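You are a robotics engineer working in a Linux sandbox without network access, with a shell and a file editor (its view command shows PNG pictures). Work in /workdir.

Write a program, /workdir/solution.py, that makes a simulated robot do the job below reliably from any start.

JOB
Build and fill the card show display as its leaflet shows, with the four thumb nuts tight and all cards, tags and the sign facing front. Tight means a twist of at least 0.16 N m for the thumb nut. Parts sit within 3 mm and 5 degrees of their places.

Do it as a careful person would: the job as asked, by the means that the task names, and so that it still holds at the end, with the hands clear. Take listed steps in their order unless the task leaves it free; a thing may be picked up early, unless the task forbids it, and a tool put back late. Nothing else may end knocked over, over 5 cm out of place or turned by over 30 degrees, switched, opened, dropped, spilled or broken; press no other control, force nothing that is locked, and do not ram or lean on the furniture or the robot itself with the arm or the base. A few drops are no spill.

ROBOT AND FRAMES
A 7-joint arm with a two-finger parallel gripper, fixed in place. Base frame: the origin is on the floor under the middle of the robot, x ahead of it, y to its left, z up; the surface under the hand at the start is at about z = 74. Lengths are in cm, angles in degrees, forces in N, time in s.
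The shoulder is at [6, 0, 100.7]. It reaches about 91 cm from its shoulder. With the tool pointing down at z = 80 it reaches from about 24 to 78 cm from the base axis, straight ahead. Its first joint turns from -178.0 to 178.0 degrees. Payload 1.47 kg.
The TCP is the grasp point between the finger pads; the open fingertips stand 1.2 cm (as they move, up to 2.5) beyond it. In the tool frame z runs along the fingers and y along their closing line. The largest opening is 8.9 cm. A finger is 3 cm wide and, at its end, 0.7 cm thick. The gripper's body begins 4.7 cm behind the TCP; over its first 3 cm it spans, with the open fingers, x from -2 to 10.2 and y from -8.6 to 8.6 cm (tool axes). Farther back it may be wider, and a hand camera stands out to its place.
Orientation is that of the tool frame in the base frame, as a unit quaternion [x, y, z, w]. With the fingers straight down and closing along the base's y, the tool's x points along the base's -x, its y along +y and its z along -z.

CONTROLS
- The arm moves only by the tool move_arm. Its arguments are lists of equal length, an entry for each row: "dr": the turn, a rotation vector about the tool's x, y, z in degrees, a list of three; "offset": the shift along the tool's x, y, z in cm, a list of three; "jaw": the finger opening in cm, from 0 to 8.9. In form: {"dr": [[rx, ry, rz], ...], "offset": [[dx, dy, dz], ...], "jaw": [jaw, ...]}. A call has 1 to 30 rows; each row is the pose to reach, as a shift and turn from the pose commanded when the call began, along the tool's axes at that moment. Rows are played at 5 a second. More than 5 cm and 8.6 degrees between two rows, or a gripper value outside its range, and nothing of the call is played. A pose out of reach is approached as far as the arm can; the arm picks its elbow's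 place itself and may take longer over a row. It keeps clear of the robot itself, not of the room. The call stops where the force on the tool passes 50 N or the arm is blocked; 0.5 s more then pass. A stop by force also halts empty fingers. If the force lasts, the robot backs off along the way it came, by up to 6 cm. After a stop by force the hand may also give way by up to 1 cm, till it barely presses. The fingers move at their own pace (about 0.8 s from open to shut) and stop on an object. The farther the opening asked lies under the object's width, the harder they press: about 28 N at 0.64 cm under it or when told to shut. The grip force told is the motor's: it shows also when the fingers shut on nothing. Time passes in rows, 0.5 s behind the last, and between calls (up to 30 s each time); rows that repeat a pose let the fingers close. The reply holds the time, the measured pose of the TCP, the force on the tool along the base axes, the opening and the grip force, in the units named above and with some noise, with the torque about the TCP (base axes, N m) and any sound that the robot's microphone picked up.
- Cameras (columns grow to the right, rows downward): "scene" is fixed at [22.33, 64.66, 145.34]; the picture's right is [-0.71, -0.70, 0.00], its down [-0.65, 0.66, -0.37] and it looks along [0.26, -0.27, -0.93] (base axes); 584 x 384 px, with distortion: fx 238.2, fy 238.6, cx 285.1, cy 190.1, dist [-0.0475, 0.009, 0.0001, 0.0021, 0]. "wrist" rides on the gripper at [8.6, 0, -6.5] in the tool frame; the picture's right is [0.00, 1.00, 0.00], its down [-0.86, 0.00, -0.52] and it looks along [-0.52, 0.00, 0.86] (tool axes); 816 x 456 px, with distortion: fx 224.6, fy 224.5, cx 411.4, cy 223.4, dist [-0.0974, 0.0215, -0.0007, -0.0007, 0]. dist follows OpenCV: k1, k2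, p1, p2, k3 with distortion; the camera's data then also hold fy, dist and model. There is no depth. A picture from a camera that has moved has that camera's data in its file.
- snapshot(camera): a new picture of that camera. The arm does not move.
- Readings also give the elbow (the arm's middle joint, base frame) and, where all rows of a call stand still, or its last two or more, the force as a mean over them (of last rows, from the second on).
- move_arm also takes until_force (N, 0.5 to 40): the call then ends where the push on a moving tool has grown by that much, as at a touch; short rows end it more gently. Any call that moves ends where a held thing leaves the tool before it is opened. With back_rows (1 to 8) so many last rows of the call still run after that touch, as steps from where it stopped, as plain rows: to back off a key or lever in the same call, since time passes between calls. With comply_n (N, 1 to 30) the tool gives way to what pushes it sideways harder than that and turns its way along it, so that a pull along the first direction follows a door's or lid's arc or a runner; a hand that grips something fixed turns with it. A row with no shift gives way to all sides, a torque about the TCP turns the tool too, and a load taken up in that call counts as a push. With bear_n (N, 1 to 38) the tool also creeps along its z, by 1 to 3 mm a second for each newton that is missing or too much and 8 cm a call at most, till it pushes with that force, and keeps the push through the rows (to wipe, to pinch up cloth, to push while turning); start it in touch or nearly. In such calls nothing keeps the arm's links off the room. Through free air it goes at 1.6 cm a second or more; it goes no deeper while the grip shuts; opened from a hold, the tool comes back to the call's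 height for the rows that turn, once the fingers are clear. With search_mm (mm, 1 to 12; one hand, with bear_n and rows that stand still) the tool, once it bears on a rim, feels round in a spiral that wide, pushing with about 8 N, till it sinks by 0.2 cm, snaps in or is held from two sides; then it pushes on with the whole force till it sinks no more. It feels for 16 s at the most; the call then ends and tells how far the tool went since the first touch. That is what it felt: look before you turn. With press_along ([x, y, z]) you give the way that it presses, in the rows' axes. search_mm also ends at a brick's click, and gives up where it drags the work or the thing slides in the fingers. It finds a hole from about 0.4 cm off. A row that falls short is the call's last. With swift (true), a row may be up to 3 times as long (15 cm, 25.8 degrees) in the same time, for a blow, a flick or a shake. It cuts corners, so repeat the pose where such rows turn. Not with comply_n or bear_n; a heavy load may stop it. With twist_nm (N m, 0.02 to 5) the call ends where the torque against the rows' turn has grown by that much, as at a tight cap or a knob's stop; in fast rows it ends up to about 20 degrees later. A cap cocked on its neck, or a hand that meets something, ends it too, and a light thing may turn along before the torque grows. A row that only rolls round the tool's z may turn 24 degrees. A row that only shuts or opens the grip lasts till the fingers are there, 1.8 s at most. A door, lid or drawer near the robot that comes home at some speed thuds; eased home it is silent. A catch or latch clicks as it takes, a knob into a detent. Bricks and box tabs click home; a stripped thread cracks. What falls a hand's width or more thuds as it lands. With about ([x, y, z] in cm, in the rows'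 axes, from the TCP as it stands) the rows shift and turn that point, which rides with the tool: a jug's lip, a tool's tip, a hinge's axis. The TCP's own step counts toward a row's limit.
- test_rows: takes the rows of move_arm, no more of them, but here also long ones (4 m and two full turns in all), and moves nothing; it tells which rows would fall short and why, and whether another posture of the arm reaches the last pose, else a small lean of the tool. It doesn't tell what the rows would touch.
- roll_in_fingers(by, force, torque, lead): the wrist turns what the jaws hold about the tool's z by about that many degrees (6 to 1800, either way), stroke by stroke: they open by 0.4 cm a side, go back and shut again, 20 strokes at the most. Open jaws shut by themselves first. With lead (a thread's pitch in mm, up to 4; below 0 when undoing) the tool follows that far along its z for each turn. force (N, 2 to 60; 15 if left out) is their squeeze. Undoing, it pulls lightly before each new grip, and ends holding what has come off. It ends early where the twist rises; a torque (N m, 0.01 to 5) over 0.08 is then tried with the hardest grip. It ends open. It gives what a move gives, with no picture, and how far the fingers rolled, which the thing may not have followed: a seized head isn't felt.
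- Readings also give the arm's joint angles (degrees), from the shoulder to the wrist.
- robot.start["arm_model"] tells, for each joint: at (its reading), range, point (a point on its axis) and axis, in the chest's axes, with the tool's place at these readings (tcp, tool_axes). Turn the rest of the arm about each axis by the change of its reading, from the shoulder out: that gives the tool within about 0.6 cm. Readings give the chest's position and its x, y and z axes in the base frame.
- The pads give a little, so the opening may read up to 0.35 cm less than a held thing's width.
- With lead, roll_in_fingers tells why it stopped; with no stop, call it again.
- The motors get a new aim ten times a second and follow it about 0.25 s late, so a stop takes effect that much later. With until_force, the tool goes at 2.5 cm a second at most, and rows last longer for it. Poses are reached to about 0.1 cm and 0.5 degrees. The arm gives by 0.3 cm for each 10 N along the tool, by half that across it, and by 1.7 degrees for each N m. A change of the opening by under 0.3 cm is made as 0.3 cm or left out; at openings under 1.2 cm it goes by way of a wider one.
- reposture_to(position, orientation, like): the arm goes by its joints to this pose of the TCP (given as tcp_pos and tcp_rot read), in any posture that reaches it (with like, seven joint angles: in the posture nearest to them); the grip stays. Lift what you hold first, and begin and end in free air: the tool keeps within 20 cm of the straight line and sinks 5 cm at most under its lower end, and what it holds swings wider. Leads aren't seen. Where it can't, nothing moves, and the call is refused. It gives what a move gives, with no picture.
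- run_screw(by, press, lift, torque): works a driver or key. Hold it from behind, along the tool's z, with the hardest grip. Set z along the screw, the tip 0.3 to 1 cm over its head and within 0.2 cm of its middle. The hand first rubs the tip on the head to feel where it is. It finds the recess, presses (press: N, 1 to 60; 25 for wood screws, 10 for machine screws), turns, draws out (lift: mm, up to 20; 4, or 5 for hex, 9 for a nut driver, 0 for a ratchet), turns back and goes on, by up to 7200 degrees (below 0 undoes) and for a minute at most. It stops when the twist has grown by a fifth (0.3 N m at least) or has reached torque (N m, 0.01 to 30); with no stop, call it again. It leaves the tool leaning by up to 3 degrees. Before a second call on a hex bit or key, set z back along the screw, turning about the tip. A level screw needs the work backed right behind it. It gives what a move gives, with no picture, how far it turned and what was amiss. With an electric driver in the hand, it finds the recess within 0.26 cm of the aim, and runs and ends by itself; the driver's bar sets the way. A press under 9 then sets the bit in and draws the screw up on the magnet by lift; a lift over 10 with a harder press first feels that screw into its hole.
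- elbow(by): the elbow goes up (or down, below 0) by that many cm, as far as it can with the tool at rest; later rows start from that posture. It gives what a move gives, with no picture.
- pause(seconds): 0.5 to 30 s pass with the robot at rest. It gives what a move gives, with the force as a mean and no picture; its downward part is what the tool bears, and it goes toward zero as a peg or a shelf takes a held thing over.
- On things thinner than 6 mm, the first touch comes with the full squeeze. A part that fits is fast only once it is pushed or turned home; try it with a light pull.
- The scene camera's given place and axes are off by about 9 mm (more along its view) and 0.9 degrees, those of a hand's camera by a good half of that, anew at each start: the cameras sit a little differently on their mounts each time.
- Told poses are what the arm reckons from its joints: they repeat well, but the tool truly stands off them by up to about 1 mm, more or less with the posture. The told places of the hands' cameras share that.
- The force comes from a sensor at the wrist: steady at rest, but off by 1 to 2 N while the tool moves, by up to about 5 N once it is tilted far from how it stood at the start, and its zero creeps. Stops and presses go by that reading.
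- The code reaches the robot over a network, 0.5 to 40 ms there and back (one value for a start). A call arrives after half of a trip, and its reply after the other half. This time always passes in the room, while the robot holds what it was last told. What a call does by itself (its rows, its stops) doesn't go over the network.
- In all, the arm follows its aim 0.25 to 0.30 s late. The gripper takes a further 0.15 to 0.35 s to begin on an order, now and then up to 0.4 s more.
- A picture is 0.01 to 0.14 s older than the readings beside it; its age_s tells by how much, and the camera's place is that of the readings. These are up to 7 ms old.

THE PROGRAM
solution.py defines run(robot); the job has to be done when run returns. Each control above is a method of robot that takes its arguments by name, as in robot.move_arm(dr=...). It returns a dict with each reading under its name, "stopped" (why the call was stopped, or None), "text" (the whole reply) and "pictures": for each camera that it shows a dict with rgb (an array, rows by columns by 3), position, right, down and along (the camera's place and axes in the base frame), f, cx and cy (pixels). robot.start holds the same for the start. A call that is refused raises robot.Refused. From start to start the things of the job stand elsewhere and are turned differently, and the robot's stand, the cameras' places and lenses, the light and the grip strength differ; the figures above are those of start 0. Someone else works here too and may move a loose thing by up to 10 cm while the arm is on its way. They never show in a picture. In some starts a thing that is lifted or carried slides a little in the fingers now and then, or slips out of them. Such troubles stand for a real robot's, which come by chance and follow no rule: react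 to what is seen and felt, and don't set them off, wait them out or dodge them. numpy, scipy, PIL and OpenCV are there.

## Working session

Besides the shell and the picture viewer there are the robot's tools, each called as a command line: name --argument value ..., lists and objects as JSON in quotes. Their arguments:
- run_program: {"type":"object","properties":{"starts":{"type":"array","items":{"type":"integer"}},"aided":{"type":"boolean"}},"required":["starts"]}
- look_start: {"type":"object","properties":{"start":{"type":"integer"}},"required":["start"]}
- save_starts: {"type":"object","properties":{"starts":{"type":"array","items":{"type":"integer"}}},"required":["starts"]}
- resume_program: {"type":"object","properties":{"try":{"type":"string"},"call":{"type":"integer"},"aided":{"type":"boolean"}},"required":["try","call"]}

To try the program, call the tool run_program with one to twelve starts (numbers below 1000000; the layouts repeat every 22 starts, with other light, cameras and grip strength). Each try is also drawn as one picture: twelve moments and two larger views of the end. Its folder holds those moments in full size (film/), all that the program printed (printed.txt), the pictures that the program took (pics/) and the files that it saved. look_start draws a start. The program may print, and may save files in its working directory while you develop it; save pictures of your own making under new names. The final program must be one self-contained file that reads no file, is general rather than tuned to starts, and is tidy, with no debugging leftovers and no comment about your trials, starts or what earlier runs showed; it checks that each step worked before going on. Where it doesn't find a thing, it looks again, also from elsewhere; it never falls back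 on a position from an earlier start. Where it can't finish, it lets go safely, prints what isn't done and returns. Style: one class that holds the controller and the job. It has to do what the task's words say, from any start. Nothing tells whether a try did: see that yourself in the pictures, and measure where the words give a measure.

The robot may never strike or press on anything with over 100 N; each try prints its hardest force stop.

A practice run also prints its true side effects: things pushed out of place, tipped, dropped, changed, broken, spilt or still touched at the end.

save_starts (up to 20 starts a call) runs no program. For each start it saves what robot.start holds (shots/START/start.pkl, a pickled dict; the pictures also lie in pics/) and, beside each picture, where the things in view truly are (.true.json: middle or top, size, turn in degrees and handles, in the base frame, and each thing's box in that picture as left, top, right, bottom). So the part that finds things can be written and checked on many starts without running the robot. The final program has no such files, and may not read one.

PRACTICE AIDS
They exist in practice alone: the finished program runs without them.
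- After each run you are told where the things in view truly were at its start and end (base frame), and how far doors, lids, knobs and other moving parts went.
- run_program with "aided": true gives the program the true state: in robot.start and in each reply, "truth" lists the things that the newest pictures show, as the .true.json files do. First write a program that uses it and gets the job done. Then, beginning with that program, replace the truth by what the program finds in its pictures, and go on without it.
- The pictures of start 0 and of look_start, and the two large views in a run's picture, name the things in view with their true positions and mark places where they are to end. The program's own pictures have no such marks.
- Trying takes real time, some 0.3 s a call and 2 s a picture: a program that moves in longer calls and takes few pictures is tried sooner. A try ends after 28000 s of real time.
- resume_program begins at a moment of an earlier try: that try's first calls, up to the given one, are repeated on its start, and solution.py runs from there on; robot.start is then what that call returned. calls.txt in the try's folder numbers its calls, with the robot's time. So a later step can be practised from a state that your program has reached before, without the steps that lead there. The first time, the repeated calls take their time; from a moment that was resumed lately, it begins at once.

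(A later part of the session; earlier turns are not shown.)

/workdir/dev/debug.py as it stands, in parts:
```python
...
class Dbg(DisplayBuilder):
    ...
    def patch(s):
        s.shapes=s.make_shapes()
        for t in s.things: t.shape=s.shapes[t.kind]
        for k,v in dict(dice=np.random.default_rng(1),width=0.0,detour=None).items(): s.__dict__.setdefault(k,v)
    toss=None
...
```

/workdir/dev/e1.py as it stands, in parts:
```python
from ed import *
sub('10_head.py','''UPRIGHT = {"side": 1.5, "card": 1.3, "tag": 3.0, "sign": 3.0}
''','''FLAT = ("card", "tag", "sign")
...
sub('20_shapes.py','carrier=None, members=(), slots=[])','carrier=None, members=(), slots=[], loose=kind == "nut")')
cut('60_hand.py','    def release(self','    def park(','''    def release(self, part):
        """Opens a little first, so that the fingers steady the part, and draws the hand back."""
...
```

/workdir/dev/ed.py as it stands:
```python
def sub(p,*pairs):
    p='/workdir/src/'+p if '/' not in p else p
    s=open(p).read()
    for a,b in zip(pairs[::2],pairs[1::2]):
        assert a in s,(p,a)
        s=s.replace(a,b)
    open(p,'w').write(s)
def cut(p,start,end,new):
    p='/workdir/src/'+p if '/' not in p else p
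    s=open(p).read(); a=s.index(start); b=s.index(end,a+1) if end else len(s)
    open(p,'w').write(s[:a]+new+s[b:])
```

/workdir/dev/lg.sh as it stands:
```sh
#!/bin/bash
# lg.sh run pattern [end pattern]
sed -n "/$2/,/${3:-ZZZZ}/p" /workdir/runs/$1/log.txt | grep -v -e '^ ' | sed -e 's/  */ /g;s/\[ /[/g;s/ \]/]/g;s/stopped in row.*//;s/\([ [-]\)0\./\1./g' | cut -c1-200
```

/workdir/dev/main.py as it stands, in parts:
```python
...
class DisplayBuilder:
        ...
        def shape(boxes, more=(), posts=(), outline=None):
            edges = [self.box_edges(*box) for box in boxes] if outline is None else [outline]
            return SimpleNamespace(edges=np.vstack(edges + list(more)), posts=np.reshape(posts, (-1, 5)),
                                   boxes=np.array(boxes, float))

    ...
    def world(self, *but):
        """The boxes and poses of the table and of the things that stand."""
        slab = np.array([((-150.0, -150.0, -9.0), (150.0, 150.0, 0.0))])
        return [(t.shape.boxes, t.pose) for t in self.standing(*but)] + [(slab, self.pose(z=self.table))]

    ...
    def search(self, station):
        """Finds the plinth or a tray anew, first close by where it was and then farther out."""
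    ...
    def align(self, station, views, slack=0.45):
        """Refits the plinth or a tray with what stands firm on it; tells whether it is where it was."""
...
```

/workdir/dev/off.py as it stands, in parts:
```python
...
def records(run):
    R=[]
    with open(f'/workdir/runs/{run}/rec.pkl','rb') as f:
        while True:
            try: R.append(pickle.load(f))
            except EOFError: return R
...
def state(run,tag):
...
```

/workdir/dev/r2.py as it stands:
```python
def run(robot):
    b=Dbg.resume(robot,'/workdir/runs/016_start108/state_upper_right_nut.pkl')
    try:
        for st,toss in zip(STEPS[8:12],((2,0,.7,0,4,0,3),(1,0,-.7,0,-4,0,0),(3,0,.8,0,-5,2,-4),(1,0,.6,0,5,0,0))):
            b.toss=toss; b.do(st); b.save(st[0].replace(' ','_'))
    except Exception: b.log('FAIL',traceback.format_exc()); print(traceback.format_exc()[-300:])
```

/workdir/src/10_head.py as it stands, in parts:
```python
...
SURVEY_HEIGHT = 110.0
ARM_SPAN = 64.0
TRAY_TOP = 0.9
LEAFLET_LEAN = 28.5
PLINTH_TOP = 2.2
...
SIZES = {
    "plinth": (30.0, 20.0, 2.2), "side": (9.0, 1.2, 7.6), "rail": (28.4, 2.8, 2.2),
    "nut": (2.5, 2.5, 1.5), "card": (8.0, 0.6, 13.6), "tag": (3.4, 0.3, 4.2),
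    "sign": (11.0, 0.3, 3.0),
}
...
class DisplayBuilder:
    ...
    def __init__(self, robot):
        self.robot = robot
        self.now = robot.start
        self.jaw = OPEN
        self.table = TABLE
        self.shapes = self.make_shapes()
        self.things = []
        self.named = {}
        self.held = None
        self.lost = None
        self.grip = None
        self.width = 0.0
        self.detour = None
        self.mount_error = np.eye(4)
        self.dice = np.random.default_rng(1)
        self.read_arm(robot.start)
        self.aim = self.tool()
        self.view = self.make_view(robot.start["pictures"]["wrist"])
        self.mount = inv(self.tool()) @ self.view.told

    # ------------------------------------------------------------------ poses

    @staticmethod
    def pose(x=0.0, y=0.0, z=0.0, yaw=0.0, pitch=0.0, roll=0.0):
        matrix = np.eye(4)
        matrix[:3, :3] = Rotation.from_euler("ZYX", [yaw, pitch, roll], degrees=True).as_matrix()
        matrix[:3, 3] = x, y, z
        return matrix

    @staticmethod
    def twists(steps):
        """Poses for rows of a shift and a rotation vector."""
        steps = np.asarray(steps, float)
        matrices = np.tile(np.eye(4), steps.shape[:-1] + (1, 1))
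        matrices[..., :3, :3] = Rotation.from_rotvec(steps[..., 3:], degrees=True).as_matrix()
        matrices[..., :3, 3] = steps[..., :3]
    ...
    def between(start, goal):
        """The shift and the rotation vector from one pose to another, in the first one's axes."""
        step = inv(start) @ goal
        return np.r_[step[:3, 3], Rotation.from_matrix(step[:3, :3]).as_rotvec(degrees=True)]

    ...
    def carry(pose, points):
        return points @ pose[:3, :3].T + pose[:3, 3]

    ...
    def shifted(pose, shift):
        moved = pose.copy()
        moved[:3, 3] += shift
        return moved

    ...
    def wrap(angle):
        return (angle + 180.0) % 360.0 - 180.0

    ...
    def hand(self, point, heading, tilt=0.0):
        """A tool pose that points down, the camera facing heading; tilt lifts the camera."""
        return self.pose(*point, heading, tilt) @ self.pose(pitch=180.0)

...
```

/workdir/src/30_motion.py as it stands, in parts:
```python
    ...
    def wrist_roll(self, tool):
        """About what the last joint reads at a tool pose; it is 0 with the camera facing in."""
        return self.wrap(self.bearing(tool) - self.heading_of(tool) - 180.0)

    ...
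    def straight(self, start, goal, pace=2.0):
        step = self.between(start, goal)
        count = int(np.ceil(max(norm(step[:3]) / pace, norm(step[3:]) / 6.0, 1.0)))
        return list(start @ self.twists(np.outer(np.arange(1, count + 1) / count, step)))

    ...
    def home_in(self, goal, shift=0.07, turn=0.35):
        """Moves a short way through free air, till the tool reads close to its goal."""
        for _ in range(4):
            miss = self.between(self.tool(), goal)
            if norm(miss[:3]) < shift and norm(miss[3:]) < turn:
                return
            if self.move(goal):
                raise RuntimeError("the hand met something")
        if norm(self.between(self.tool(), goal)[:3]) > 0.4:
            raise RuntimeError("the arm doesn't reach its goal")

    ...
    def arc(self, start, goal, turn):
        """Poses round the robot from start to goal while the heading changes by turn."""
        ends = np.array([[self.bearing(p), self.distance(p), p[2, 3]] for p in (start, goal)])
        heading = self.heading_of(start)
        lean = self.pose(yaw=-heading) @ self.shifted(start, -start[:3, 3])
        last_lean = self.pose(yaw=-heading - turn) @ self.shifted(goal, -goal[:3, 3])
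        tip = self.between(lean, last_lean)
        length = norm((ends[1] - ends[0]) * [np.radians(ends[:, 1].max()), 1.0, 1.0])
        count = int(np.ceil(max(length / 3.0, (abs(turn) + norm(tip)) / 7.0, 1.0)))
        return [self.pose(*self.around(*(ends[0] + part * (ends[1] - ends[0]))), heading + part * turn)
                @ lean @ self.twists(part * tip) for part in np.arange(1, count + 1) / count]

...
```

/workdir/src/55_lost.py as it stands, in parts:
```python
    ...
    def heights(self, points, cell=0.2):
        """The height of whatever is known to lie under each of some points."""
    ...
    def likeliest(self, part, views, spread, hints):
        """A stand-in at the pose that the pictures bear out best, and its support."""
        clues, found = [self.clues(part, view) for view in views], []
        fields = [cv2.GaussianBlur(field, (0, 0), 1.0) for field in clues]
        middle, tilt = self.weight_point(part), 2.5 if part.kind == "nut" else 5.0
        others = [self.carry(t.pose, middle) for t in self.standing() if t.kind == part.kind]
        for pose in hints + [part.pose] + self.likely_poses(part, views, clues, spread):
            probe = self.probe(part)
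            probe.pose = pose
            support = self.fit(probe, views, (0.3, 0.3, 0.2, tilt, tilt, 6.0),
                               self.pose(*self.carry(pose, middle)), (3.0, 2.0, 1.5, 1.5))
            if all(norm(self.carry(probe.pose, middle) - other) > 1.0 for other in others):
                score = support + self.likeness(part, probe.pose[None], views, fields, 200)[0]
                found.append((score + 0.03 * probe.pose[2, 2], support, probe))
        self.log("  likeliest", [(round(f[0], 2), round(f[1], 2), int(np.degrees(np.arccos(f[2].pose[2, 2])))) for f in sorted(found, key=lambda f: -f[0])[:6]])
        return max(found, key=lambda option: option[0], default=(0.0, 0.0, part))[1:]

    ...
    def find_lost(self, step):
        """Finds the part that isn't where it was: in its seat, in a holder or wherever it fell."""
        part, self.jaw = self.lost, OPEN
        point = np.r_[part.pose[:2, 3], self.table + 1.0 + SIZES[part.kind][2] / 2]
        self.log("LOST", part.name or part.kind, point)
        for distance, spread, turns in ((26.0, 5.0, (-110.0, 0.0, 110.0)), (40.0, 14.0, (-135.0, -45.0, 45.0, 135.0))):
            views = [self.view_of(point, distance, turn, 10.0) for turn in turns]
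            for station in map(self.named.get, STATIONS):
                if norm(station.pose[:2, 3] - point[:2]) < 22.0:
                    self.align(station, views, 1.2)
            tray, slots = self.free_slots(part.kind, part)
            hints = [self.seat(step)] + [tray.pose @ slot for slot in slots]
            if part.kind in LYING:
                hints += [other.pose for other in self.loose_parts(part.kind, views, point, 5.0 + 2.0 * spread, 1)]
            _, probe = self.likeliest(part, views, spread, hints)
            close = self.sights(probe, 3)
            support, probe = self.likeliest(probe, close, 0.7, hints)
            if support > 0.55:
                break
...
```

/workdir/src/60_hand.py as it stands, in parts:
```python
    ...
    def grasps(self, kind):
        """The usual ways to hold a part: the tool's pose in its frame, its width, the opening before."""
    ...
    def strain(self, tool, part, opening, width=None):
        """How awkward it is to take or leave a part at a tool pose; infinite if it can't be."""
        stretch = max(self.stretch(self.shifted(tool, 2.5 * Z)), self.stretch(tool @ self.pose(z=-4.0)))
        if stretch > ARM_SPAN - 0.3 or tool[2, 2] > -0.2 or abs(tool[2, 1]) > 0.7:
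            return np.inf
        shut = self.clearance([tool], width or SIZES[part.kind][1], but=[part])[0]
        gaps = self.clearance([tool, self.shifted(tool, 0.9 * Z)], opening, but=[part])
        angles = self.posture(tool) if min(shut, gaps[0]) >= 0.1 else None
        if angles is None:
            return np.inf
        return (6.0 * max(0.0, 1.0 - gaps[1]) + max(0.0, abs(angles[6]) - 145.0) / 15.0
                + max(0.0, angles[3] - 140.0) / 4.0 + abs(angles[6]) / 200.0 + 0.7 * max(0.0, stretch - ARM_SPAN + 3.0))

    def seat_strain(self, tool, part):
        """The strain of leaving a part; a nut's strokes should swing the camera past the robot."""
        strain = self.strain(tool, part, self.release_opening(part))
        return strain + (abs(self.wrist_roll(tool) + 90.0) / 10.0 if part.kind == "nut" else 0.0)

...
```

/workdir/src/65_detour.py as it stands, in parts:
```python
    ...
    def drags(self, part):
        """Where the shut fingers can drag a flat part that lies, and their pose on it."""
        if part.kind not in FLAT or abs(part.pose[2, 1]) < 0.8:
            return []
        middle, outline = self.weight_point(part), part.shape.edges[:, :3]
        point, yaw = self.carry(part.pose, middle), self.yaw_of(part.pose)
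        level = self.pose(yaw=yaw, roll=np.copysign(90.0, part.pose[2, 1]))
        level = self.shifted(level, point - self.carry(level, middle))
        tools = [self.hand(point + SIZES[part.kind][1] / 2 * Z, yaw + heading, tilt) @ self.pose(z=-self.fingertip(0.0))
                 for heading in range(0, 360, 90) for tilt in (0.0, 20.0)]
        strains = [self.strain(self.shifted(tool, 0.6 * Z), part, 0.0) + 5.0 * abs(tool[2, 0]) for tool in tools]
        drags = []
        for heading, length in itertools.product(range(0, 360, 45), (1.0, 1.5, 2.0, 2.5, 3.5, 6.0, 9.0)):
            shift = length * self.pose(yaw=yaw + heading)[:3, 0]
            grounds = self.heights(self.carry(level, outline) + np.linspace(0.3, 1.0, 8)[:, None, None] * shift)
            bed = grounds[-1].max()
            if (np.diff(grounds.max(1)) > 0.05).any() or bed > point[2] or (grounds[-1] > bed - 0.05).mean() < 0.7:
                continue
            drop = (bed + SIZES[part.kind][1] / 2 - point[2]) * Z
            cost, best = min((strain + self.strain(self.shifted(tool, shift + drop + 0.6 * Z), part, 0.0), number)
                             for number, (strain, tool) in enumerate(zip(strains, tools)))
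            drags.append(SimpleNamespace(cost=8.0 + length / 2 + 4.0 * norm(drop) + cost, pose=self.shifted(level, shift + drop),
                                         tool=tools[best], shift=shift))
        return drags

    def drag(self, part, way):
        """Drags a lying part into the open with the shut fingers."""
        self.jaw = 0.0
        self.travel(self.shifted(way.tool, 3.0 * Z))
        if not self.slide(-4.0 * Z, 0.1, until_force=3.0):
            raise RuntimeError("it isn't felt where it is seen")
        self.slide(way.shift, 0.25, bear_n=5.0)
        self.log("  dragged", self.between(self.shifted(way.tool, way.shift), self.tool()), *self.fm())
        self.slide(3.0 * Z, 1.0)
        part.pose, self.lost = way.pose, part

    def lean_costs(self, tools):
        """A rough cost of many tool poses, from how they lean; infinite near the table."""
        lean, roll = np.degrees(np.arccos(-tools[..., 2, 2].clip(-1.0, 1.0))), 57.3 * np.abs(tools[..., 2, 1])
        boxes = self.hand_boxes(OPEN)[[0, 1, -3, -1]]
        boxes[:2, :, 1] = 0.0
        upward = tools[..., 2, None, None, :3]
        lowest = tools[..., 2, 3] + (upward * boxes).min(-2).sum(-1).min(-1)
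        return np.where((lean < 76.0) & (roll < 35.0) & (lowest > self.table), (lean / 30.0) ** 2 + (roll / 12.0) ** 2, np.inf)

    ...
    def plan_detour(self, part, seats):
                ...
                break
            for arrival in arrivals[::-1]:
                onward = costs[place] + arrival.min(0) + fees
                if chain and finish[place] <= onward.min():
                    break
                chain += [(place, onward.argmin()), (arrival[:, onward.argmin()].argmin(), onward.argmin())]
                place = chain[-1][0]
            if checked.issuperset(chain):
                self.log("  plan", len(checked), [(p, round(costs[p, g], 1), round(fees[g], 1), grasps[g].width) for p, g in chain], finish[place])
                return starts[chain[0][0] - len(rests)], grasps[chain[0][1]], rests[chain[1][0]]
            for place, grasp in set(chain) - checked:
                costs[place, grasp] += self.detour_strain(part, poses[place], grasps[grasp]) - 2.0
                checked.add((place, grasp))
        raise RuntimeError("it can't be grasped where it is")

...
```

View /workdir/runs/022_start108/film.png

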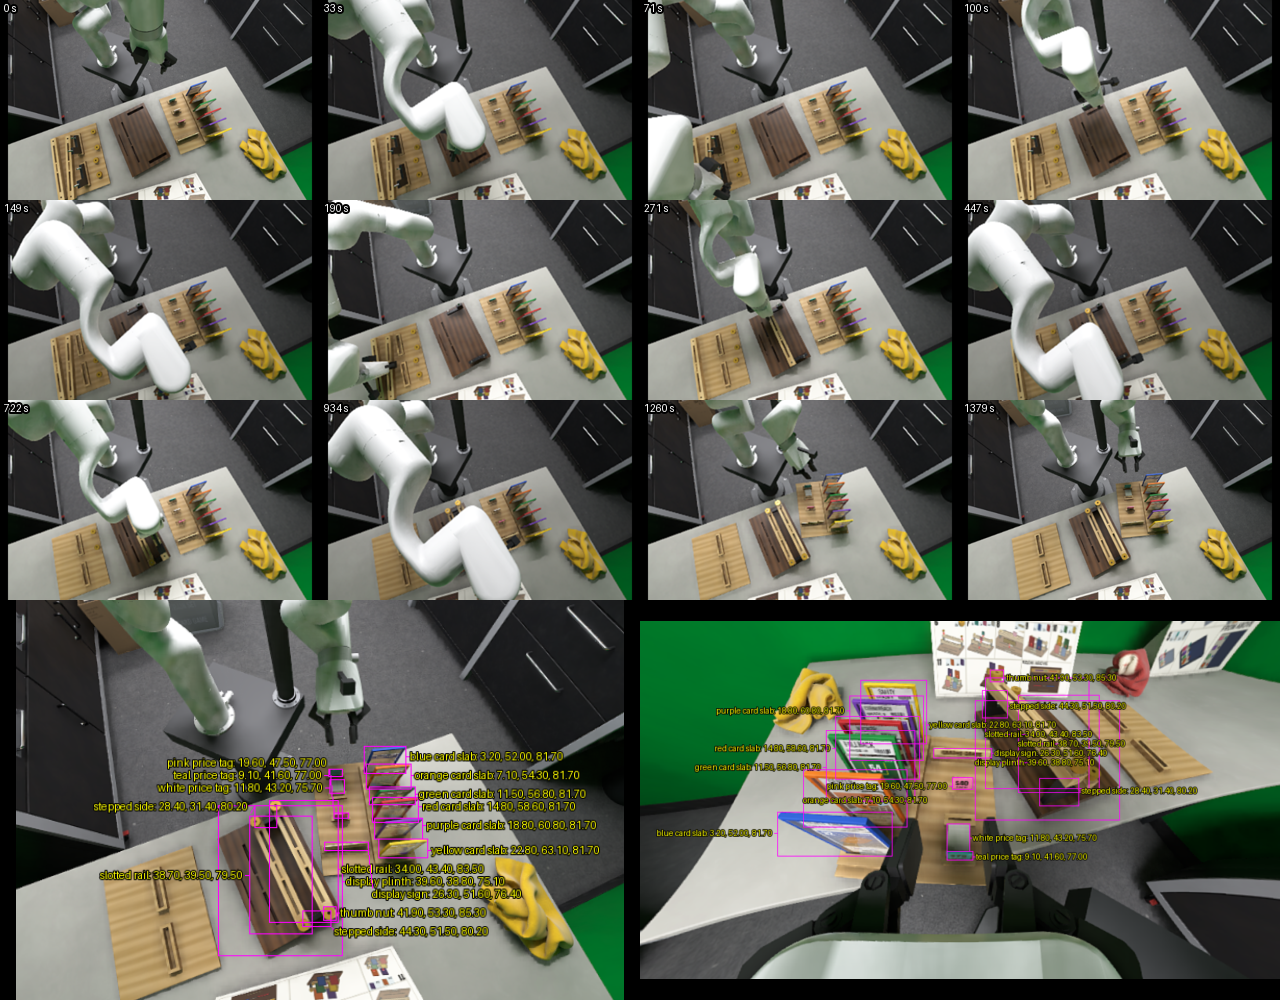

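```bash
cd /workdir/dev; grep -n "RETRY\|SAVED" ../runs/022_start108/log.txt | head -8 | cut -c1-100; sed -n '44,52p' ../runs/022_start108/calls.log | cut -c1-700; grep -m2 "bear_n" ../runs/022_start108/calls.log | cut -c1-700
```

```text
6:[1128] SAVED retry1 call 11
7:[1128] RETRY TOSSED [('white price tag', [17.4, 49.2, 75.7], -48.0, 107)]
14:[1169] SAVED found2 call 32
23:[1244] SAVED found3 call 57
26:[1260] SAVED retry4 call 63
27:[1260] RETRY the arm doesn't reach its goal [('white price tag', [11.8, 43.2, 75.7], -60.0, 107),
30:[1280] SAVED retry5 call 72
31:[1280] RETRY the arm doesn't reach its goal [('white price tag', [11.8, 43.2, 75.7], -60.0, 107),
44 move_arm follow {'offset': (17, [-2.72, -1.98, -0.48]), 'dr': (17, [19.11, 0.01, -108.34]), 'jaw': (17, 8.9)} | clock: 1213.3 ; tcp_pos: [10.19, 44.0, 93.49] ; tcp_rot: [-0.102, 0.991, -0.008, -0.089] ; wrist_force: [0.3, 0.4, 0.3] ; moment: [-0.05, 0.05, 0.01] ; gripper_width: 8.87 ; finger_force: 0.1 ; joint angles: [62.3, -0.6, 17.8, 122.7, 11.0, 61.9, -117.3]
45 pause view_of {'seconds': 0.5} | clock: 1214.3 ; tcp_pos: [10.19, 44.01, 93.5] ; tcp_rot: [-0.102, 0.991, -0.008, -0.089] ; wrist_force: [0.3, 0.1, 0.6] ; mean force: [0.39, 0.24, 0.33] ; moment: [-0.01, 0.05, 0.0] ; gripper_width: 8.87 ; finger_force: 0.1 ; joint angles: [62.3, -0.6, 17.8, 122.8, 11.0, 61.9, -117.2]
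46 snapshot view_of {'camera': 'wrist'} | taken
47 move_arm follow {'offset': (22, [-1.31, -1.4, -0.23]), 'dr': (22, [-17.36, -2.66, 143.19]), 'jaw': (22, 8.9)} | clock: 1223.4 ; tcp_pos: [11.81, 42.91, 93.48] ; tcp_rot: [0.914, 0.405, 0.029, -0.014] ; wrist_force: [0.3, -0.1, 0.6] ; moment: [0.01, 0.08, -0.01] ; gripper_width: 8.87 ; finger_force: 0.1 ; joint angles: [57.6, -7.7, 24.9, 131.0, 1.6, 52.9, 33.7]
48 move_arm follow {'offset': (18, [-0.42, 1.13, 7.97]), 'dr': (18, [-2.8, -2.99, 85.22]), 'jaw': (18, 8.9)} | clock: 1227.5 ; tcp_pos: [12.67, 42.19, 85.48] ; tcp_rot: [0.947, -0.32, 0.002, 0.0] ; wrist_force: [0.3, 0.2, 0.4] ; moment: [-0.02, 0.07, 0.0] ; gripper_width: 8.87 ; finger_force: 0.0 ; joint angles: [50.2, 1.8, 31.0, 135.3, -1.7, 43.2, 119.7]
49 pause sights {'seconds': 0.5} | clock: 1228.6 ; tcp_pos: [12.68, 42.21, 85.49] ; tcp_rot: [0.947, -0.321, 0.002, 0.0] ; wrist_force: [0.4, -0.2, 0.4] ; mean force: [0.5, -0.05, 0.47] ; moment: [0.04, 0.09, 0.0] ; gripper_width: 8.87 ; finger_force: 0.1 ; joint angles: [50.2, 1.8, 31.0, 135.3, -1.7, 43.2, 119.7]
50 snapshot sights {'camera': 'wrist'} | taken
51 move_arm follow {'offset': (19, [-2.79, 2.56, 0.36]), 'dr': (19, [13.08, 22.58, -58.94]), 'jaw': (19, 8.9)} | clock: 1233.0 ; tcp_pos: [8.88, 41.86, 85.12] ; tcp_rot: [0.958, 0.189, 0.213, -0.043] ; wrist_force: [1.2, -0.4, 0.9] ; moment: [0.03, 0.24, 0.04] ; gripper_width: 8.87 ; finger_force: 0.0 ; joint angles: [53.7, -2.5, 40.5, 143.3, -38.9, 36.8, 103.2]
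52 pause sights {'seconds': 0.5} | clock: 1234.0 ; tcp_pos: [8.89, 41.86, 85.14] ; tcp_rot: [0.958, 0.189, 0.213, -0.043] ; wrist_force: [1.3, -0.4, 0.9] ; mean force: [1.09, -0.41, 0.88] ; moment: [0.04, 0.25, 0.05] ; gripper_width: 8.87 ; finger_force: 0.0 ; joint angles: [53.7, -2.5, 40.5, 143.3, -38.9, 36.8, 103.1]
35 move_arm follow {'offset': (30, [-7.3, -0.02, -0.01]), 'dr': (30, [-0.0, -0.0, -0.0]), 'jaw': (30, 0.0), 'bear_n': 5.0} | clock: 1195.0 ; tcp_pos: [12.31, 44.56, 78.53] ; tcp_rot: [0.933, 0.36, 0.004, -0.005] ; wrist_force: [6.8, 5.0, 3.7] ; moment: [0.12, 0.02, -0.01] ; gripper_width: 0.0 ; finger_force: 23.1 ; joint angles: [63.5, 14.7, 18.0, 133.5, -8.7, 32.0, 46.2]
36 move_arm follow {'offset': (8, [-2.26, 0.04, -0.2]), 'dr': (8, [-0.26, -0.59, -0.25]), 'jaw': (8, 0.0), 'bear_n': 5.0} | clock: 1197.1 ; tcp_pos: [10.29, 42.69, 78.39] ; tcp_rot: [0.931, 0.364, -0.003, 0.002] ; wrist_force: [1.1, 0.7, 6.9] ; moment: [0.0, 0.16, -0.02] ; gripper_width: 0.0 ; finger_force: 23.1 ; joint angles: [64.1, 12.4, 19.6, 136.9, -7.4, 31.9, 46.8]
```

```bash
cd /workdir/dev; sed -n '58,60p;63p' ../runs/022_start108/calls.log | cut -c1-900; grep -h "joints allow" -r ../runs/022_start108/calls.txt | head -2; python3 - <<'EOF'
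from off import *
R=records('022_start108')
print(R[60][2]['text']); print(R[0]['arm_model'])
b=state('022_start108','found3'); print(b.shoulder)
EOF
```

```text
58 move_arm follow {'offset': (30, [3.76, 0.93, -4.01]), 'dr': (30, [-57.29, 19.01, 126.54]), 'jaw': (30, 4.3)} | clock: 1256.8 ; tcp_pos: [7.09, 40.71, 89.52] ; tcp_rot: [0.695, 0.595, 0.323, -0.242] ; wrist_force: [0.2, -0.6, 1.6] ; moment: [-0.11, 0.07, 0.08] ; gripper_width: 4.31 ; finger_force: 0.2 ; joint angles: [39.0, -22.4, 58.8, 147.9, 170.3, 0.3, -147.9]
59 move_arm follow {'offset': (16, [-8.85, -1.65, 6.88]), 'dr': (16, [-43.44, 13.83, 27.63]), 'jaw': (16, 4.3)} | clock: 1257.5 ; tcp_pos: [7.1, 40.71, 89.52] ; tcp_rot: [0.694, 0.596, 0.322, -0.242] ; wrist_force: [0.6, -0.7, 1.4] ; moment: [-0.09, 0.09, 0.09] ; gripper_width: 4.31 ; finger_force: 0.0 ; joint angles: [39.2, -22.3, 58.6, 147.8, 170.2, 0.2, -147.9] ; out of reach, approached as far as the arm can: row 1 (row 1: the arm would meet the robot's body; short by 0.2 cm and 5.0 degrees)
60 move_arm follow {'offset': (10, [-8.85, -1.7, 6.92]), 'dr': (10, [-43.44, 14.0, 27.84]), 'jaw': (10, 4.3)} | clock: 1258.3 ; tcp_pos: [7.1, 40.71, 89.51] ; tcp_rot: [0.694, 0.596, 0.322, -0.242] ; wrist_force: [0.8, -0.8, 1.4] ; moment: [-0.08, 0.11, 0.11] ; gripper_width: 4.31 ; finger_force: 0.0 ; joint angles: [39.2, -22.3, 58.6, 147.9, 170.1, 0.3, -147.9] ; out of reach, approached as far as the arm can: row 1 (row 1: the arm would meet the robot's body; short by 1.3 cm and 6.0 degrees)
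63 move_arm follow {'offset': (10, [-8.85, -1.7, 6.92]), 'dr': (10, [-43.44, 14.0, 27.84]), 'jaw': (10, 4.3)} | clock: 1260.5 ; tcp_pos: [7.1, 40.71, 89.52] ; tcp_rot: [0.694, 0.596, 0.322, -0.242] ; wrist_force: [0.6, -0.7, 1.4] ; moment: [-0.09, 0.09, 0.09] ; gripper_width: 4.31 ; finger_force: 0.1 ; joint angles: [39.2, -22.3, 58.6, 147.9, 170.1, 0.3, -147.9] ; out of reach, approached as far as the arm can: row 1 (row 1: the arm would meet the robot's body; short by 1.3 cm and 6.0 degrees)
clock: 1258.3
tcp_pos: [7.1, 40.71, 89.51]
tcp_rot: [0.694, 0.596, 0.322, -0.242]
wrist_force: [0.8, -0.8, 1.4]
moment: [-0.08, 0.11, 0.11]
gripper_width: 4.31
finger_force: 0.0
joint angles: [39.2, -22.3, 58.6, 147.9, 170.1, 0.3, -147.9]
elbow: [-3.5, -1.99, 128.81]
out of reach, approached as far as the arm can: row 1 (row 1: the arm would meet the robot's body; short by 1.3 cm and 6.0 degrees)
joints allow a turn about the tool's z of: [330.0, 0.0]
chest position: [-0.01, 0.0, 100.69]
chest axes: [[1.0, 0.0, 0.0], [0.0, 1.0, 0.0], [0.0, 0.0, 1.0]]
{'at': [75.07, -20.24, -0.7, 122.87, -0.29, 77.43, -105.69], 'range': [[-175.0, 175.0], [-116.0, 118.0], [-175.0, 175.0], [-3.0, 181.0], [-175.0, 175.0], [-95.0, 178.0], [-175.0, 175.0]], 'point': [[6.0, 0.0, 0.0], [6.0, 0.0, 0.0], [3.39, -9.8, 27.49], [4.72, -5.05, 29.31], [14.16, 28.77, 29.38], [14.16, 28.77, 29.38], [16.2, 36.08, 19.67]], 'axis': [[0.0, 0.0, 1.0], [-0.9662, 0.2577, 0.0], [-0.0892, -0.3343, 0.9382], [-0.9632, 0.2688, 0.0042], [0.2614, 0.9401, -0.2186], [-0.9635, 0.2678, -0.0006], [0.0003, -0.0012, -1.0]], 'slides': [False, False, False, False, False, False, False], 'tcp': [16.2, 36.06, 4.69], 'tool_axes': [[-1.0, -0.0028, -0.0003], [-0.0028, 1.0, -0.0012], [0.0003, -0.0012, -1.0]]}
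[  5.99   0.   100.69]
```

```bash
cd /workdir; cat runs/01[5-7]*/calls.log | grep -e comply_n | grep -o "joint angles: \[[^]]*\]" | sed 's/joint angles: //' | python3 -c "
import sys,numpy as np
A=np.array([eval(l) for l in sys.stdin]); print(len(A))
for q in (0,0.5,2,50,98,99.5,100): print(q,np.percentile(A,q,axis=0).round())"; grep -h "^\[.*pick .* card" runs/01[5-7]*/log.txt | awk '{print $(NF-1)}' | sort -n | uniq -c | tr '\n' ';'; grep -l "out of reach" runs/01[5-9]*/calls.log | wc -l
```

```text
1444
0 [ -97.  -38.  -57.   50.  -83.   10. -173.]
0.5 [ -58.  -31.  -46.   56.  -34.   29. -167.]
2 [ -20.  -17.  -30.   65.  -29.   32. -140.]
50 [ 33.  18.  20. 115.  -6.  50.  27.]
98 [ 75.  50.  48. 150.  23.  71. 162.]
99.5 [ 88.  56.  75. 162.  41.  77. 174.]
100 [100.  61. 110. 166. 116.  81. 176.]
      2 -10.0;     59 -0.0;      8 0.0;      8 10.0;      4 20.0;      2 30.0;      2 45.0;      1 60.0;1
```

```bash
cd /workdir/dev; cat > /tmp/e.py <<'EOF'
import sys; sys.path.insert(0,'/workdir/dev')
from ed import *
cut('60_hand.py','''        if angles is None:
''','    def seat_strain','''        if angles is None or angles[5] < 5.0 or abs(angles[4]) > 130.0:
            return np.inf
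        roll = max(abs(angles[6]), abs(angles[6] + self.wrap(self.wrist_roll(tool) - angles[6])))
        if roll > 165.0 and self.lean(tool) > STEEP:
            return np.inf
        failed = sum(norm(self.between(other, tool) / np.repeat([15.0, 20.0], 3)) < 1.0 for other in self.unreached)
        return (6.0 * max(0.0, 1.0 - gaps[1]) + max(0.0, roll - 145.0) / 15.0 + roll / 200.0 + 30.0 * failed
                + max(0.0, angles[3] - 140.0) / 4.0 + max(0.0, 20.0 - angles[5]) / 2.0
                + 0.7 * max(0.0, stretch - ARM_SPAN + 3.0))

''')
sub('10_head.py','''        self.detour = None
''','''        self.detour = None
        self.unreached = []
''','''ARM_SPAN = 64.0
''','''ARM_SPAN = 64.0
STEEP = 35.0
''','''    @staticmethod
    def heading_of(tool):''','''    @staticmethod
    def lean(tool):
        return np.degrees(np.arccos(np.clip(-tool[..., 2, 2], -1.0, 1.0)))

    @staticmethod
    def heading_of(tool):''')
sub('30_motion.py','''            raise RuntimeError("the arm doesn't reach its goal")''','''            self.unreached.append(goal)
            raise RuntimeError("the arm doesn't reach its goal")''',
'''        """Poses round the robot from start to goal while the heading changes by turn."""
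''','''        """Poses round the robot from start to goal while the heading changes by turn.

        A hand that leans steeply is put upright for the turn.
        """
        if max(self.lean(start), self.lean(goal)) > STEEP and abs(turn) > 30.0:
            first, last = (self.hand(p[:3, 3], self.heading_of(p)) for p in (start, goal))
            return self.straight(start, first) + self.arc(first, last, turn) + self.straight(last, goal)
''')
sub('65_detour.py','''        lean, roll = np.degrees(np.arccos(-tools[..., 2, 2].clip(-1.0, 1.0))), 57.3 * np.abs(tools[..., 2, 1])
''','''        lean, roll = self.lean(tools), np.degrees(np.abs(tools[..., 2, 1]))
''','bear_n=5.0','bear_n=3.5')
cut('65_detour.py','        drags = []\n','        return drags','''        drags = []
        for heading, length in itertools.product(range(0, 360, 45), (1.0, 1.5, 2.0, 2.5, 3.5)):
            shift = length * self.pose(yaw=yaw + heading)[:3, 0]
            ground = self.heights(self.carry(level, outline) + shift)
            drop = (ground.max() + SIZES[part.kind][1] / 2 - point[2]) * Z
            way = [self.shifted(level, share * shift + drop + 0.1 * Z) for share in np.linspace(0.0, 1.0, 8)]
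            gaps = self.gaps(way, [(part.shape.boxes, np.eye(4))], self.world(part))
            if drop[2] < 0.1 and (ground > ground.max() - 0.05).mean() > 0.7 and np.diff(gaps).min() > -0.02:
                cost, best = min((strain + self.strain(self.shifted(tool, shift + drop + 0.6 * Z), part, 0.0), number)
                                 for number, (strain, tool) in enumerate(zip(strains, tools)))
                drags.append(SimpleNamespace(cost=25.0 + cost, pose=self.shifted(level, shift + drop),
                                             tool=tools[best], shift=shift))
''')
sub('55_lost.py','''                if norm(station.pose[:2, 3] - point[:2]) < 22.0:
                    self.align(station, views, 1.2)
''','''                if norm(station.pose[:2, 3] - point[:2]) < 22.0 and not self.align(station, views, 1.2):
                    self.search(station)
''','''[(round(f[0], 2), round(f[1], 2), int(np.degrees(np.arccos(f[2].pose[2, 2])))) for f in sorted(found, key=lambda f: -f[0])[:6]]''','''*["%.2f/%.2f/%d" % (f[0], f[1], np.degrees(np.arccos(f[2].pose[2, 2]))) for f in sorted(found, key=lambda f: -f[0])[:5]]''')
sub('65_detour.py','''[(p, round(costs[p, g], 1), round(fees[g], 1), grasps[g].width) for p, g in chain]''','''*["%d:%.1f+%.0f w%.1f l%d" % (p, costs[p, g], fees[g], grasps[g].width, np.degrees(np.arcsin((poses[p] @ grasps[g].pose)[2, 0]))) for p, g in chain]''')
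sub('/workdir/dev/debug.py','detour=None).items()','detour=None,unreached=[]).items()')
EOF
python3 /tmp/e.py; ./build.sh dev/r2.py
```

```text
(no output)
```

resume_program --try "016_start108" --call 324 --aided true

```text
start 108: the program ran to its end; ended at 2326 s after 618 calls; force stops 0; side effects: none; picture: runs/023_start108/film.png
truly, at the start (base frame, cm): display plinth middle [39.6, 38.8, 75.1], turned 51.0 degrees; slotted rail middle [65.1, 15.1, 76.0], turned -142.0 degrees; slotted rail middle [68.4, 10.1, 76.0], turned 45.0 degrees; stepped side middle [55.2, 13.4, 80.3], turned -45.0 degrees; stepped side middle [65.1, 23.3, 80.3], turned -45.0 degrees; red card slab middle [16.8, 65.1, 81.7], turned -46.0 degrees; blue card slab middle [6.9, 55.5, 81.7], turned -46.0 degrees; yellow card slab middle [23.4, 71.5, 81.7], turned -46.0 degrees; green card slab middle [13.5, 61.9, 81.7], turned -46.0 degrees; purple card slab middle [20.1, 68.3, 81.7], turned -46.0 degrees; orange card slab middle [10.2, 58.7, 81.7], turned -46.0 degrees; white price tag middle [19.6, 51.0, 77.0], turned -46.0 degrees; pink price tag middle [23.9, 55.2, 77.0], turned -46.0 degrees; teal price tag middle [15.3, 46.9, 77.0], turned -46.0 degrees; display sign middle [29.5, 61.0, 76.4], turned -46.0 degrees; thumb nut middle [46.7, 16.8, 75.6], turned 166.0 degrees
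truly, at the end (base frame, cm): display plinth middle [39.6, 38.8, 75.1], turned 52.0 degrees; slotted rail middle [38.7, 39.5, 79.5], turned -129.0 degrees; slotted rail middle [34.0, 43.4, 83.5], turned 52.0 degrees; stepped side middle [44.3, 51.5, 80.2], turned 51.0 degrees; stepped side middle [28.4, 31.4, 80.2], turned 51.0 degrees; red card slab middle [16.8, 65.1, 81.7], turned -46.0 degrees; blue card slab middle [6.9, 55.5, 81.7], turned -46.0 degrees; yellow card slab middle [23.4, 71.5, 81.7], turned -46.0 degrees; green card slab middle [13.5, 61.9, 81.7], turned -46.0 degrees; purple card slab middle [20.1, 68.3, 81.7], turned -46.0 degrees; orange card slab middle [10.2, 58.7, 81.7], turned -46.0 degrees; white price tag middle [43.1, 36.0, 77.3], turned 52.0 degrees; pink price tag middle [38.6, 39.5, 81.7], turned 51.0 degrees; teal price tag middle [33.9, 43.4, 85.7], turned 52.0 degrees; display sign middle [28.0, 59.5, 75.6], turned -46.0 degrees; thumb nut middle [41.9, 53.3, 85.3], turned -65.0 degrees
y", line 1915, in fetch
    start, grasp, self.detour = self.plan_detour(part, seats)
                                ~~~~~~~~~~~~~~~~^^^^^^^^^^^^^
  File "solution.py", line 1866, in plan_detour
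    raise RuntimeError("it can't be grasped where it is")
RuntimeError: it can't be grasped where it is
```

```bash
cd /workdir/dev; cat > lv.sh <<'EOF'
#!/bin/bash
# lv.sh run [pattern] : short log
/workdir/dev/lg.sh $1 "${2:-STEP}" "$3" | grep -v -e align -e SAVED -e ' held ' -e nudge -e ' felt ' -e ' update ' -e '^$' | sed -e 's/^\[\([0-9]*\)\]/\1/' -e 's/\(gripped [^ ]*\) \[[^]]*\] \[[^]]*\] \[[^]]*\]/\1/' -e 's/\(lifted [^ ]*\) \[[^]]*\] \[[^]]*\]/\1/' -e 's/\(home \[[^]]*\]\).*/\1/' | cut -c1-${W:-150}
EOF
chmod +x lv.sh; ./lv.sh 023_start108 | head -120
```

```text
1110 STEP white tag
1110 pick white tag [. -. 4.15] [-. -. 1.] .3 1.9
1120 gripped .29 [69. 25.3 6.5 114.9 -4.5 40. 123.6]
1123 lifted .29 T:-.0 .2 .0 tilt 0
1127 RETRY TOSSED [('white price tag', [17.4, 49.2, 75.7], -48.0, 107)]
1129 LOST white tag [19.21 50.68 77.06]
1142 likeliest 1.30/0.80/67 1.30/0.80/67 1.30/0.80/67 1.30/0.80/67 1.29/0.79/67
1168 likeliest 1.33/0.75/66 1.32/0.75/66 1.32/0.75/67 1.32/0.75/67 1.32/0.75/67
1168 print [2.31 .33 .38 1.86]
1168 found .752 107 T:-.1 -.0 -.1 tilt 107 !!
1168 plan 598 50:5.3+18 w3.4 l-17 23:0.4+18 w3.4 l0 23:4.8+21 w3.4 l60 0:2.9+21 w3.4 l-30 .642
1168 pick white tag [. 2.35 .6] [.3 -. .95] 3.4 4.3
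1187 ground .051 [.6 -.5 1.4] [.01 .14 .03]
1191 gripped 3.4 [70.1 19.3 6.5 130.5 -38.2 19.3 -110.6]
1194 lifted 3.4 T:0.1 -.0 -.1 tilt 107 !!
1207 watch .865 .632 [-.06 -.12 -.14 -.03 -.01 .] T:-.1 -.0 -.1 tilt 89 !!
1224 LOST white tag [62.25 7.07 77.06]
1239 likeliest 1.77/0.96/87 1.77/0.96/92 1.76/0.95/93 1.73/0.92/91 1.72/0.92/94
1259 likeliest 1.70/0.91/87 1.69/0.90/87 1.69/0.90/93 1.69/0.90/94 1.68/0.90/92
1259 print [2.35 -.02 .07 2.38]
1259 found .91 89 T:-.1 -.0 -.1 tilt 90 !!
1259 plan 138 50:4.7+21 w3.4 l59 0:2.9+21 w3.4 l-30 .642
1259 pick white tag [. 2.43 4.66] [-.87 . .5] 3.4 4.3
1278 ground .081 [1.4 -.2 1.] [.01 .17 -.18]
1283 gripped 3.4 [58.1 71.1 -46.3 71.6 -8.9 78.6 119.9]
1285 lifted 3.4 T:-.0 -.1 -.1 tilt 90 !!
1306 watch .775 .667 [.09 -.16 -.07 1.23 -.05 .04] T:0.1 .1 -.0 tilt 1
1316 rim -.041 T:0.0 .3 -.0 tilt 1
1322 tap [. .] -.023
1327 tap [.12 .] -.019
1332 tap [-.12 .] -.019
1340 tap [. .1] -.003
1345 tap [. -.1] -.016
1352 tap [.12 .1] -.003
1358 tap [.12 -.1] -.019
1365 tap [-.12 .1] -.023
1370 tap [-.12 -.1] -.014
1377 rim -.023 T:-.0 .2 -.0 tilt 1
1388 swung -.25 [-.02 -.01 -.01]
1395 tap [. .] -.0
1402 tap [.12 .] -.021
1407 tap [-.12 .] -.001
1412 tap [. .1] .005
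1418 tap [. -.1] -.021
1424 tap [.12 .1] -.013
1432 tap [.12 -.1] -.02
1440 tap [-.12 .1] -.043
1448 tap [-.12 -.1] -.019
1456 tap [.24 .] -.024
1462 tap [-.24 .] -.008
1467 tap [.24 .1] -.024
1474 tap [.24 -.1] -.018
1481 tap [-.24 .1] -.003
1488 tap [-.24 -.1] -.029
1493 tap [. .2] .012
1502 tap [. -.2] -.559
1505 home [. -.24 -.01 -.26 -.17 -.26]
1515 LOST white tag [19.38 50.83 77.06]
1530 likeliest 1.24/0.81/3 1.23/0.80/3 1.23/0.80/2 1.23/0.80/3 1.23/0.81/4
1556 likeliest 1.27/0.83/1 1.27/0.83/1 1.26/0.82/1 1.25/0.81/1 1.20/0.82/178
1556 print [-.02 .07 .11 .09]
1556 found .825 1 T:-.0 .1 -.0 tilt 2
1556 pick white tag [. -. 4.15] [. -. 1.] .3 1.9
1574 gripped .29 [67.4 25.4 8.2 115. -5.5 39.9 124.3]
1577 lifted .29 T:-.0 .1 .1 tilt 0
1597 rim -.043 T:0.0 -.1 .1 tilt 0
1604 tap [. .] -.499
1606 home [.03 .03 .02 .21 -.14 -.22]
1614 stance white tag 1.0 -.051 T:0.0 -.0 .0 tilt 0
1628 stance white tag .881 .04 T:0.1 -.0 .0 tilt 0
1628 STEP pink tag
1628 pick pink tag [. -. 4.15] [-. . 1.] .3 1.9
1640 gripped .29 [65.3 33.7 7.8 101.3 -6.3 45.3 121.8]
1643 lifted .29 T:0.1 .1 .0 tilt 0
1647 RETRY TOSSED [('pink price tag', [25.9, 57.2, 75.7], -46.0, 108)]
1649 LOST pink tag [23.99 55.52 77.06]
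1662 likeliest 1.48/0.90/67 1.47/0.88/68 1.46/0.88/68 1.46/0.87/69 1.45/0.89/111
1687 likeliest 1.53/0.90/71 1.53/0.90/71 1.53/0.90/71 1.52/0.89/71 1.52/0.89/72
1687 print [2.53 .4 1.99 2.59]
1687 found .902 106 T:0.0 -.1 .1 tilt 108 !!
1687 plan 768 44:2.2+17 w3.4 l-16 21:0.4+17 w3.4 l0 21:2.9+21 w3.4 l45 0:4.7+21 w3.4 l-44 .609
1687 pick pink tag [. -2.35 1.8] [.29 .01 .96] 3.4 4.3
1705 gripped 3.4 [57.2 54.2 17.7 67.3 -6.7 75.5 27.1]
1708 lifted 3.4 T:0.2 -.0 .2 tilt 108 !!
1723 watch .974 .8 [.01 .15 -.22 -1.65 .04 -.03] T:0.1 -.0 -.1 tilt 91 !!
1739 LOST pink tag [62.21 7.06 77.06]
1755 likeliest 1.66/0.94/83 1.64/0.91/85 1.63/0.90/96 1.62/0.87/87 1.62/0.87/88
1770 likeliest 1.63/0.89/89 1.60/0.86/84 1.60/0.86/95 1.59/0.86/95 1.59/0.85/84
1770 print [2.66 .44 1.81 2.69]
1770 found .894 90 T:0.1 .0 -.1 tilt 90 !!
1770 plan 129 52:1.4+21 w3.4 l-30 1:7.1+21 w3.4 l59 .594
1770 pick pink tag [. -2.77 3.82] [.5 . .87] 3.4 4.3
1785 ground .086 [.4 .2 .1] [-.02 .1 -.04]
1791 gripped 3.4 [15.1 41.8 7.4 90.8 -37.1 64.7 -48.8]
1794 lifted 3.4 T:0.1 .2 .0 tilt 90 !!
1809 watch .98 .944 [.02 .16 -.24 -.16 .02 -.03] T:0.1 .1 .1 tilt 1
1820 rim -.234 T:0.1 -.0 .3 tilt 1
1828 tap [. .] -.527
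1831 home [.02 .02 -.01 .18 -.27 -.14]
1841 LOST pink tag [23.82 55.18 77.06]
1858 likeliest 1.25/0.85/0 1.25/0.85/0 1.24/0.83/0 1.24/0.84/1 1.23/0.83/1
1884 likeliest 1.23/0.78/0 1.22/0.76/0 1.21/0.75/0 1.14/0.74/179 1.14/0.75/179
1884 print [-.02 .06 .11 .09]
1884 found .778 0 T:-.0 .1 -.1 tilt 0
1884 pick pink tag [. -. 4.15] [-. -. 1.] .3 1.9
1902 gripped .29 [61.9 34.2 11.8 100.9 -9.3 46. 123.4]
1905 lifted .29 T:0.1 .1 -.0 tilt 0
1924 rim .016 T:0.0 -.1 .1 tilt 0
1932 tap [. .] -.548
1935 home [.03 .04 -.02 .04 -. .08]
1942 stance pink tag 1.0 -.097 T:0.1 -.1 .0 tilt 0
1956 stance pink tag .75 -.033 T:0.0 .0 .0 tilt 0
1956 STEP teal tag
1956 pick teal tag [. -. 4.15] [-. . 1.] .3 1.9
1968 gripped .29 [58.8 18.8 20.1 126.8 -11. 35.8 132.2]
1972 lifted .29 T:-.1 .1 .0 tilt 0
1976 RETRY TOSSED [('teal price tag', [13.3, 44.1, 75.0], -46.0, 90)]
1978 LOST teal tag [14.49 45.83 77.06]
1991 likeliest 1.18/0.88/83 1.17/0.87/85 1.17/0.87/86 1.16/0.85/96 1.16/0.87/95
2017 likeliest 1.20/0.91/89 1.20/0.91/90 1.20/0.91/92 1.19/0.90/87 1.19/0.90/89
```

```bash
cd /workdir; wc -l src/*.py; cat dev/build.sh; ls runs | tail -20
```

```text
   174 src/10_head.py
   200 src/20_shapes.py
   238 src/30_motion.py
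   235 src/40_vision.py
   239 src/50_find.py
   212 src/55_lost.py
   420 src/60_hand.py
   162 src/65_detour.py
   109 src/70_job.py
     4 src/90_run.py
  1993 total
#!/bin/bash
# usage: build.sh [extra dev file]
cd /workdir; cat src/*.py > dev/main.py
if [ -n "$1" ]; then cat dev/main.py dev/debug.py "$@" > solution.py; else grep -v '^ *self\.log(' dev/main.py > solution.py; fi
python3 -c "import ast;ast.parse(open('solution.py').read())"
016_start110
016_start111
016_start112
016_start113
017_start100
017_start107
017_start109
017_start111
017_start112
018_start100
018_start111
019_start111
020_start100
021_start0
021_start13
021_start3
021_start6
021_start9
022_start108
023_start108
```

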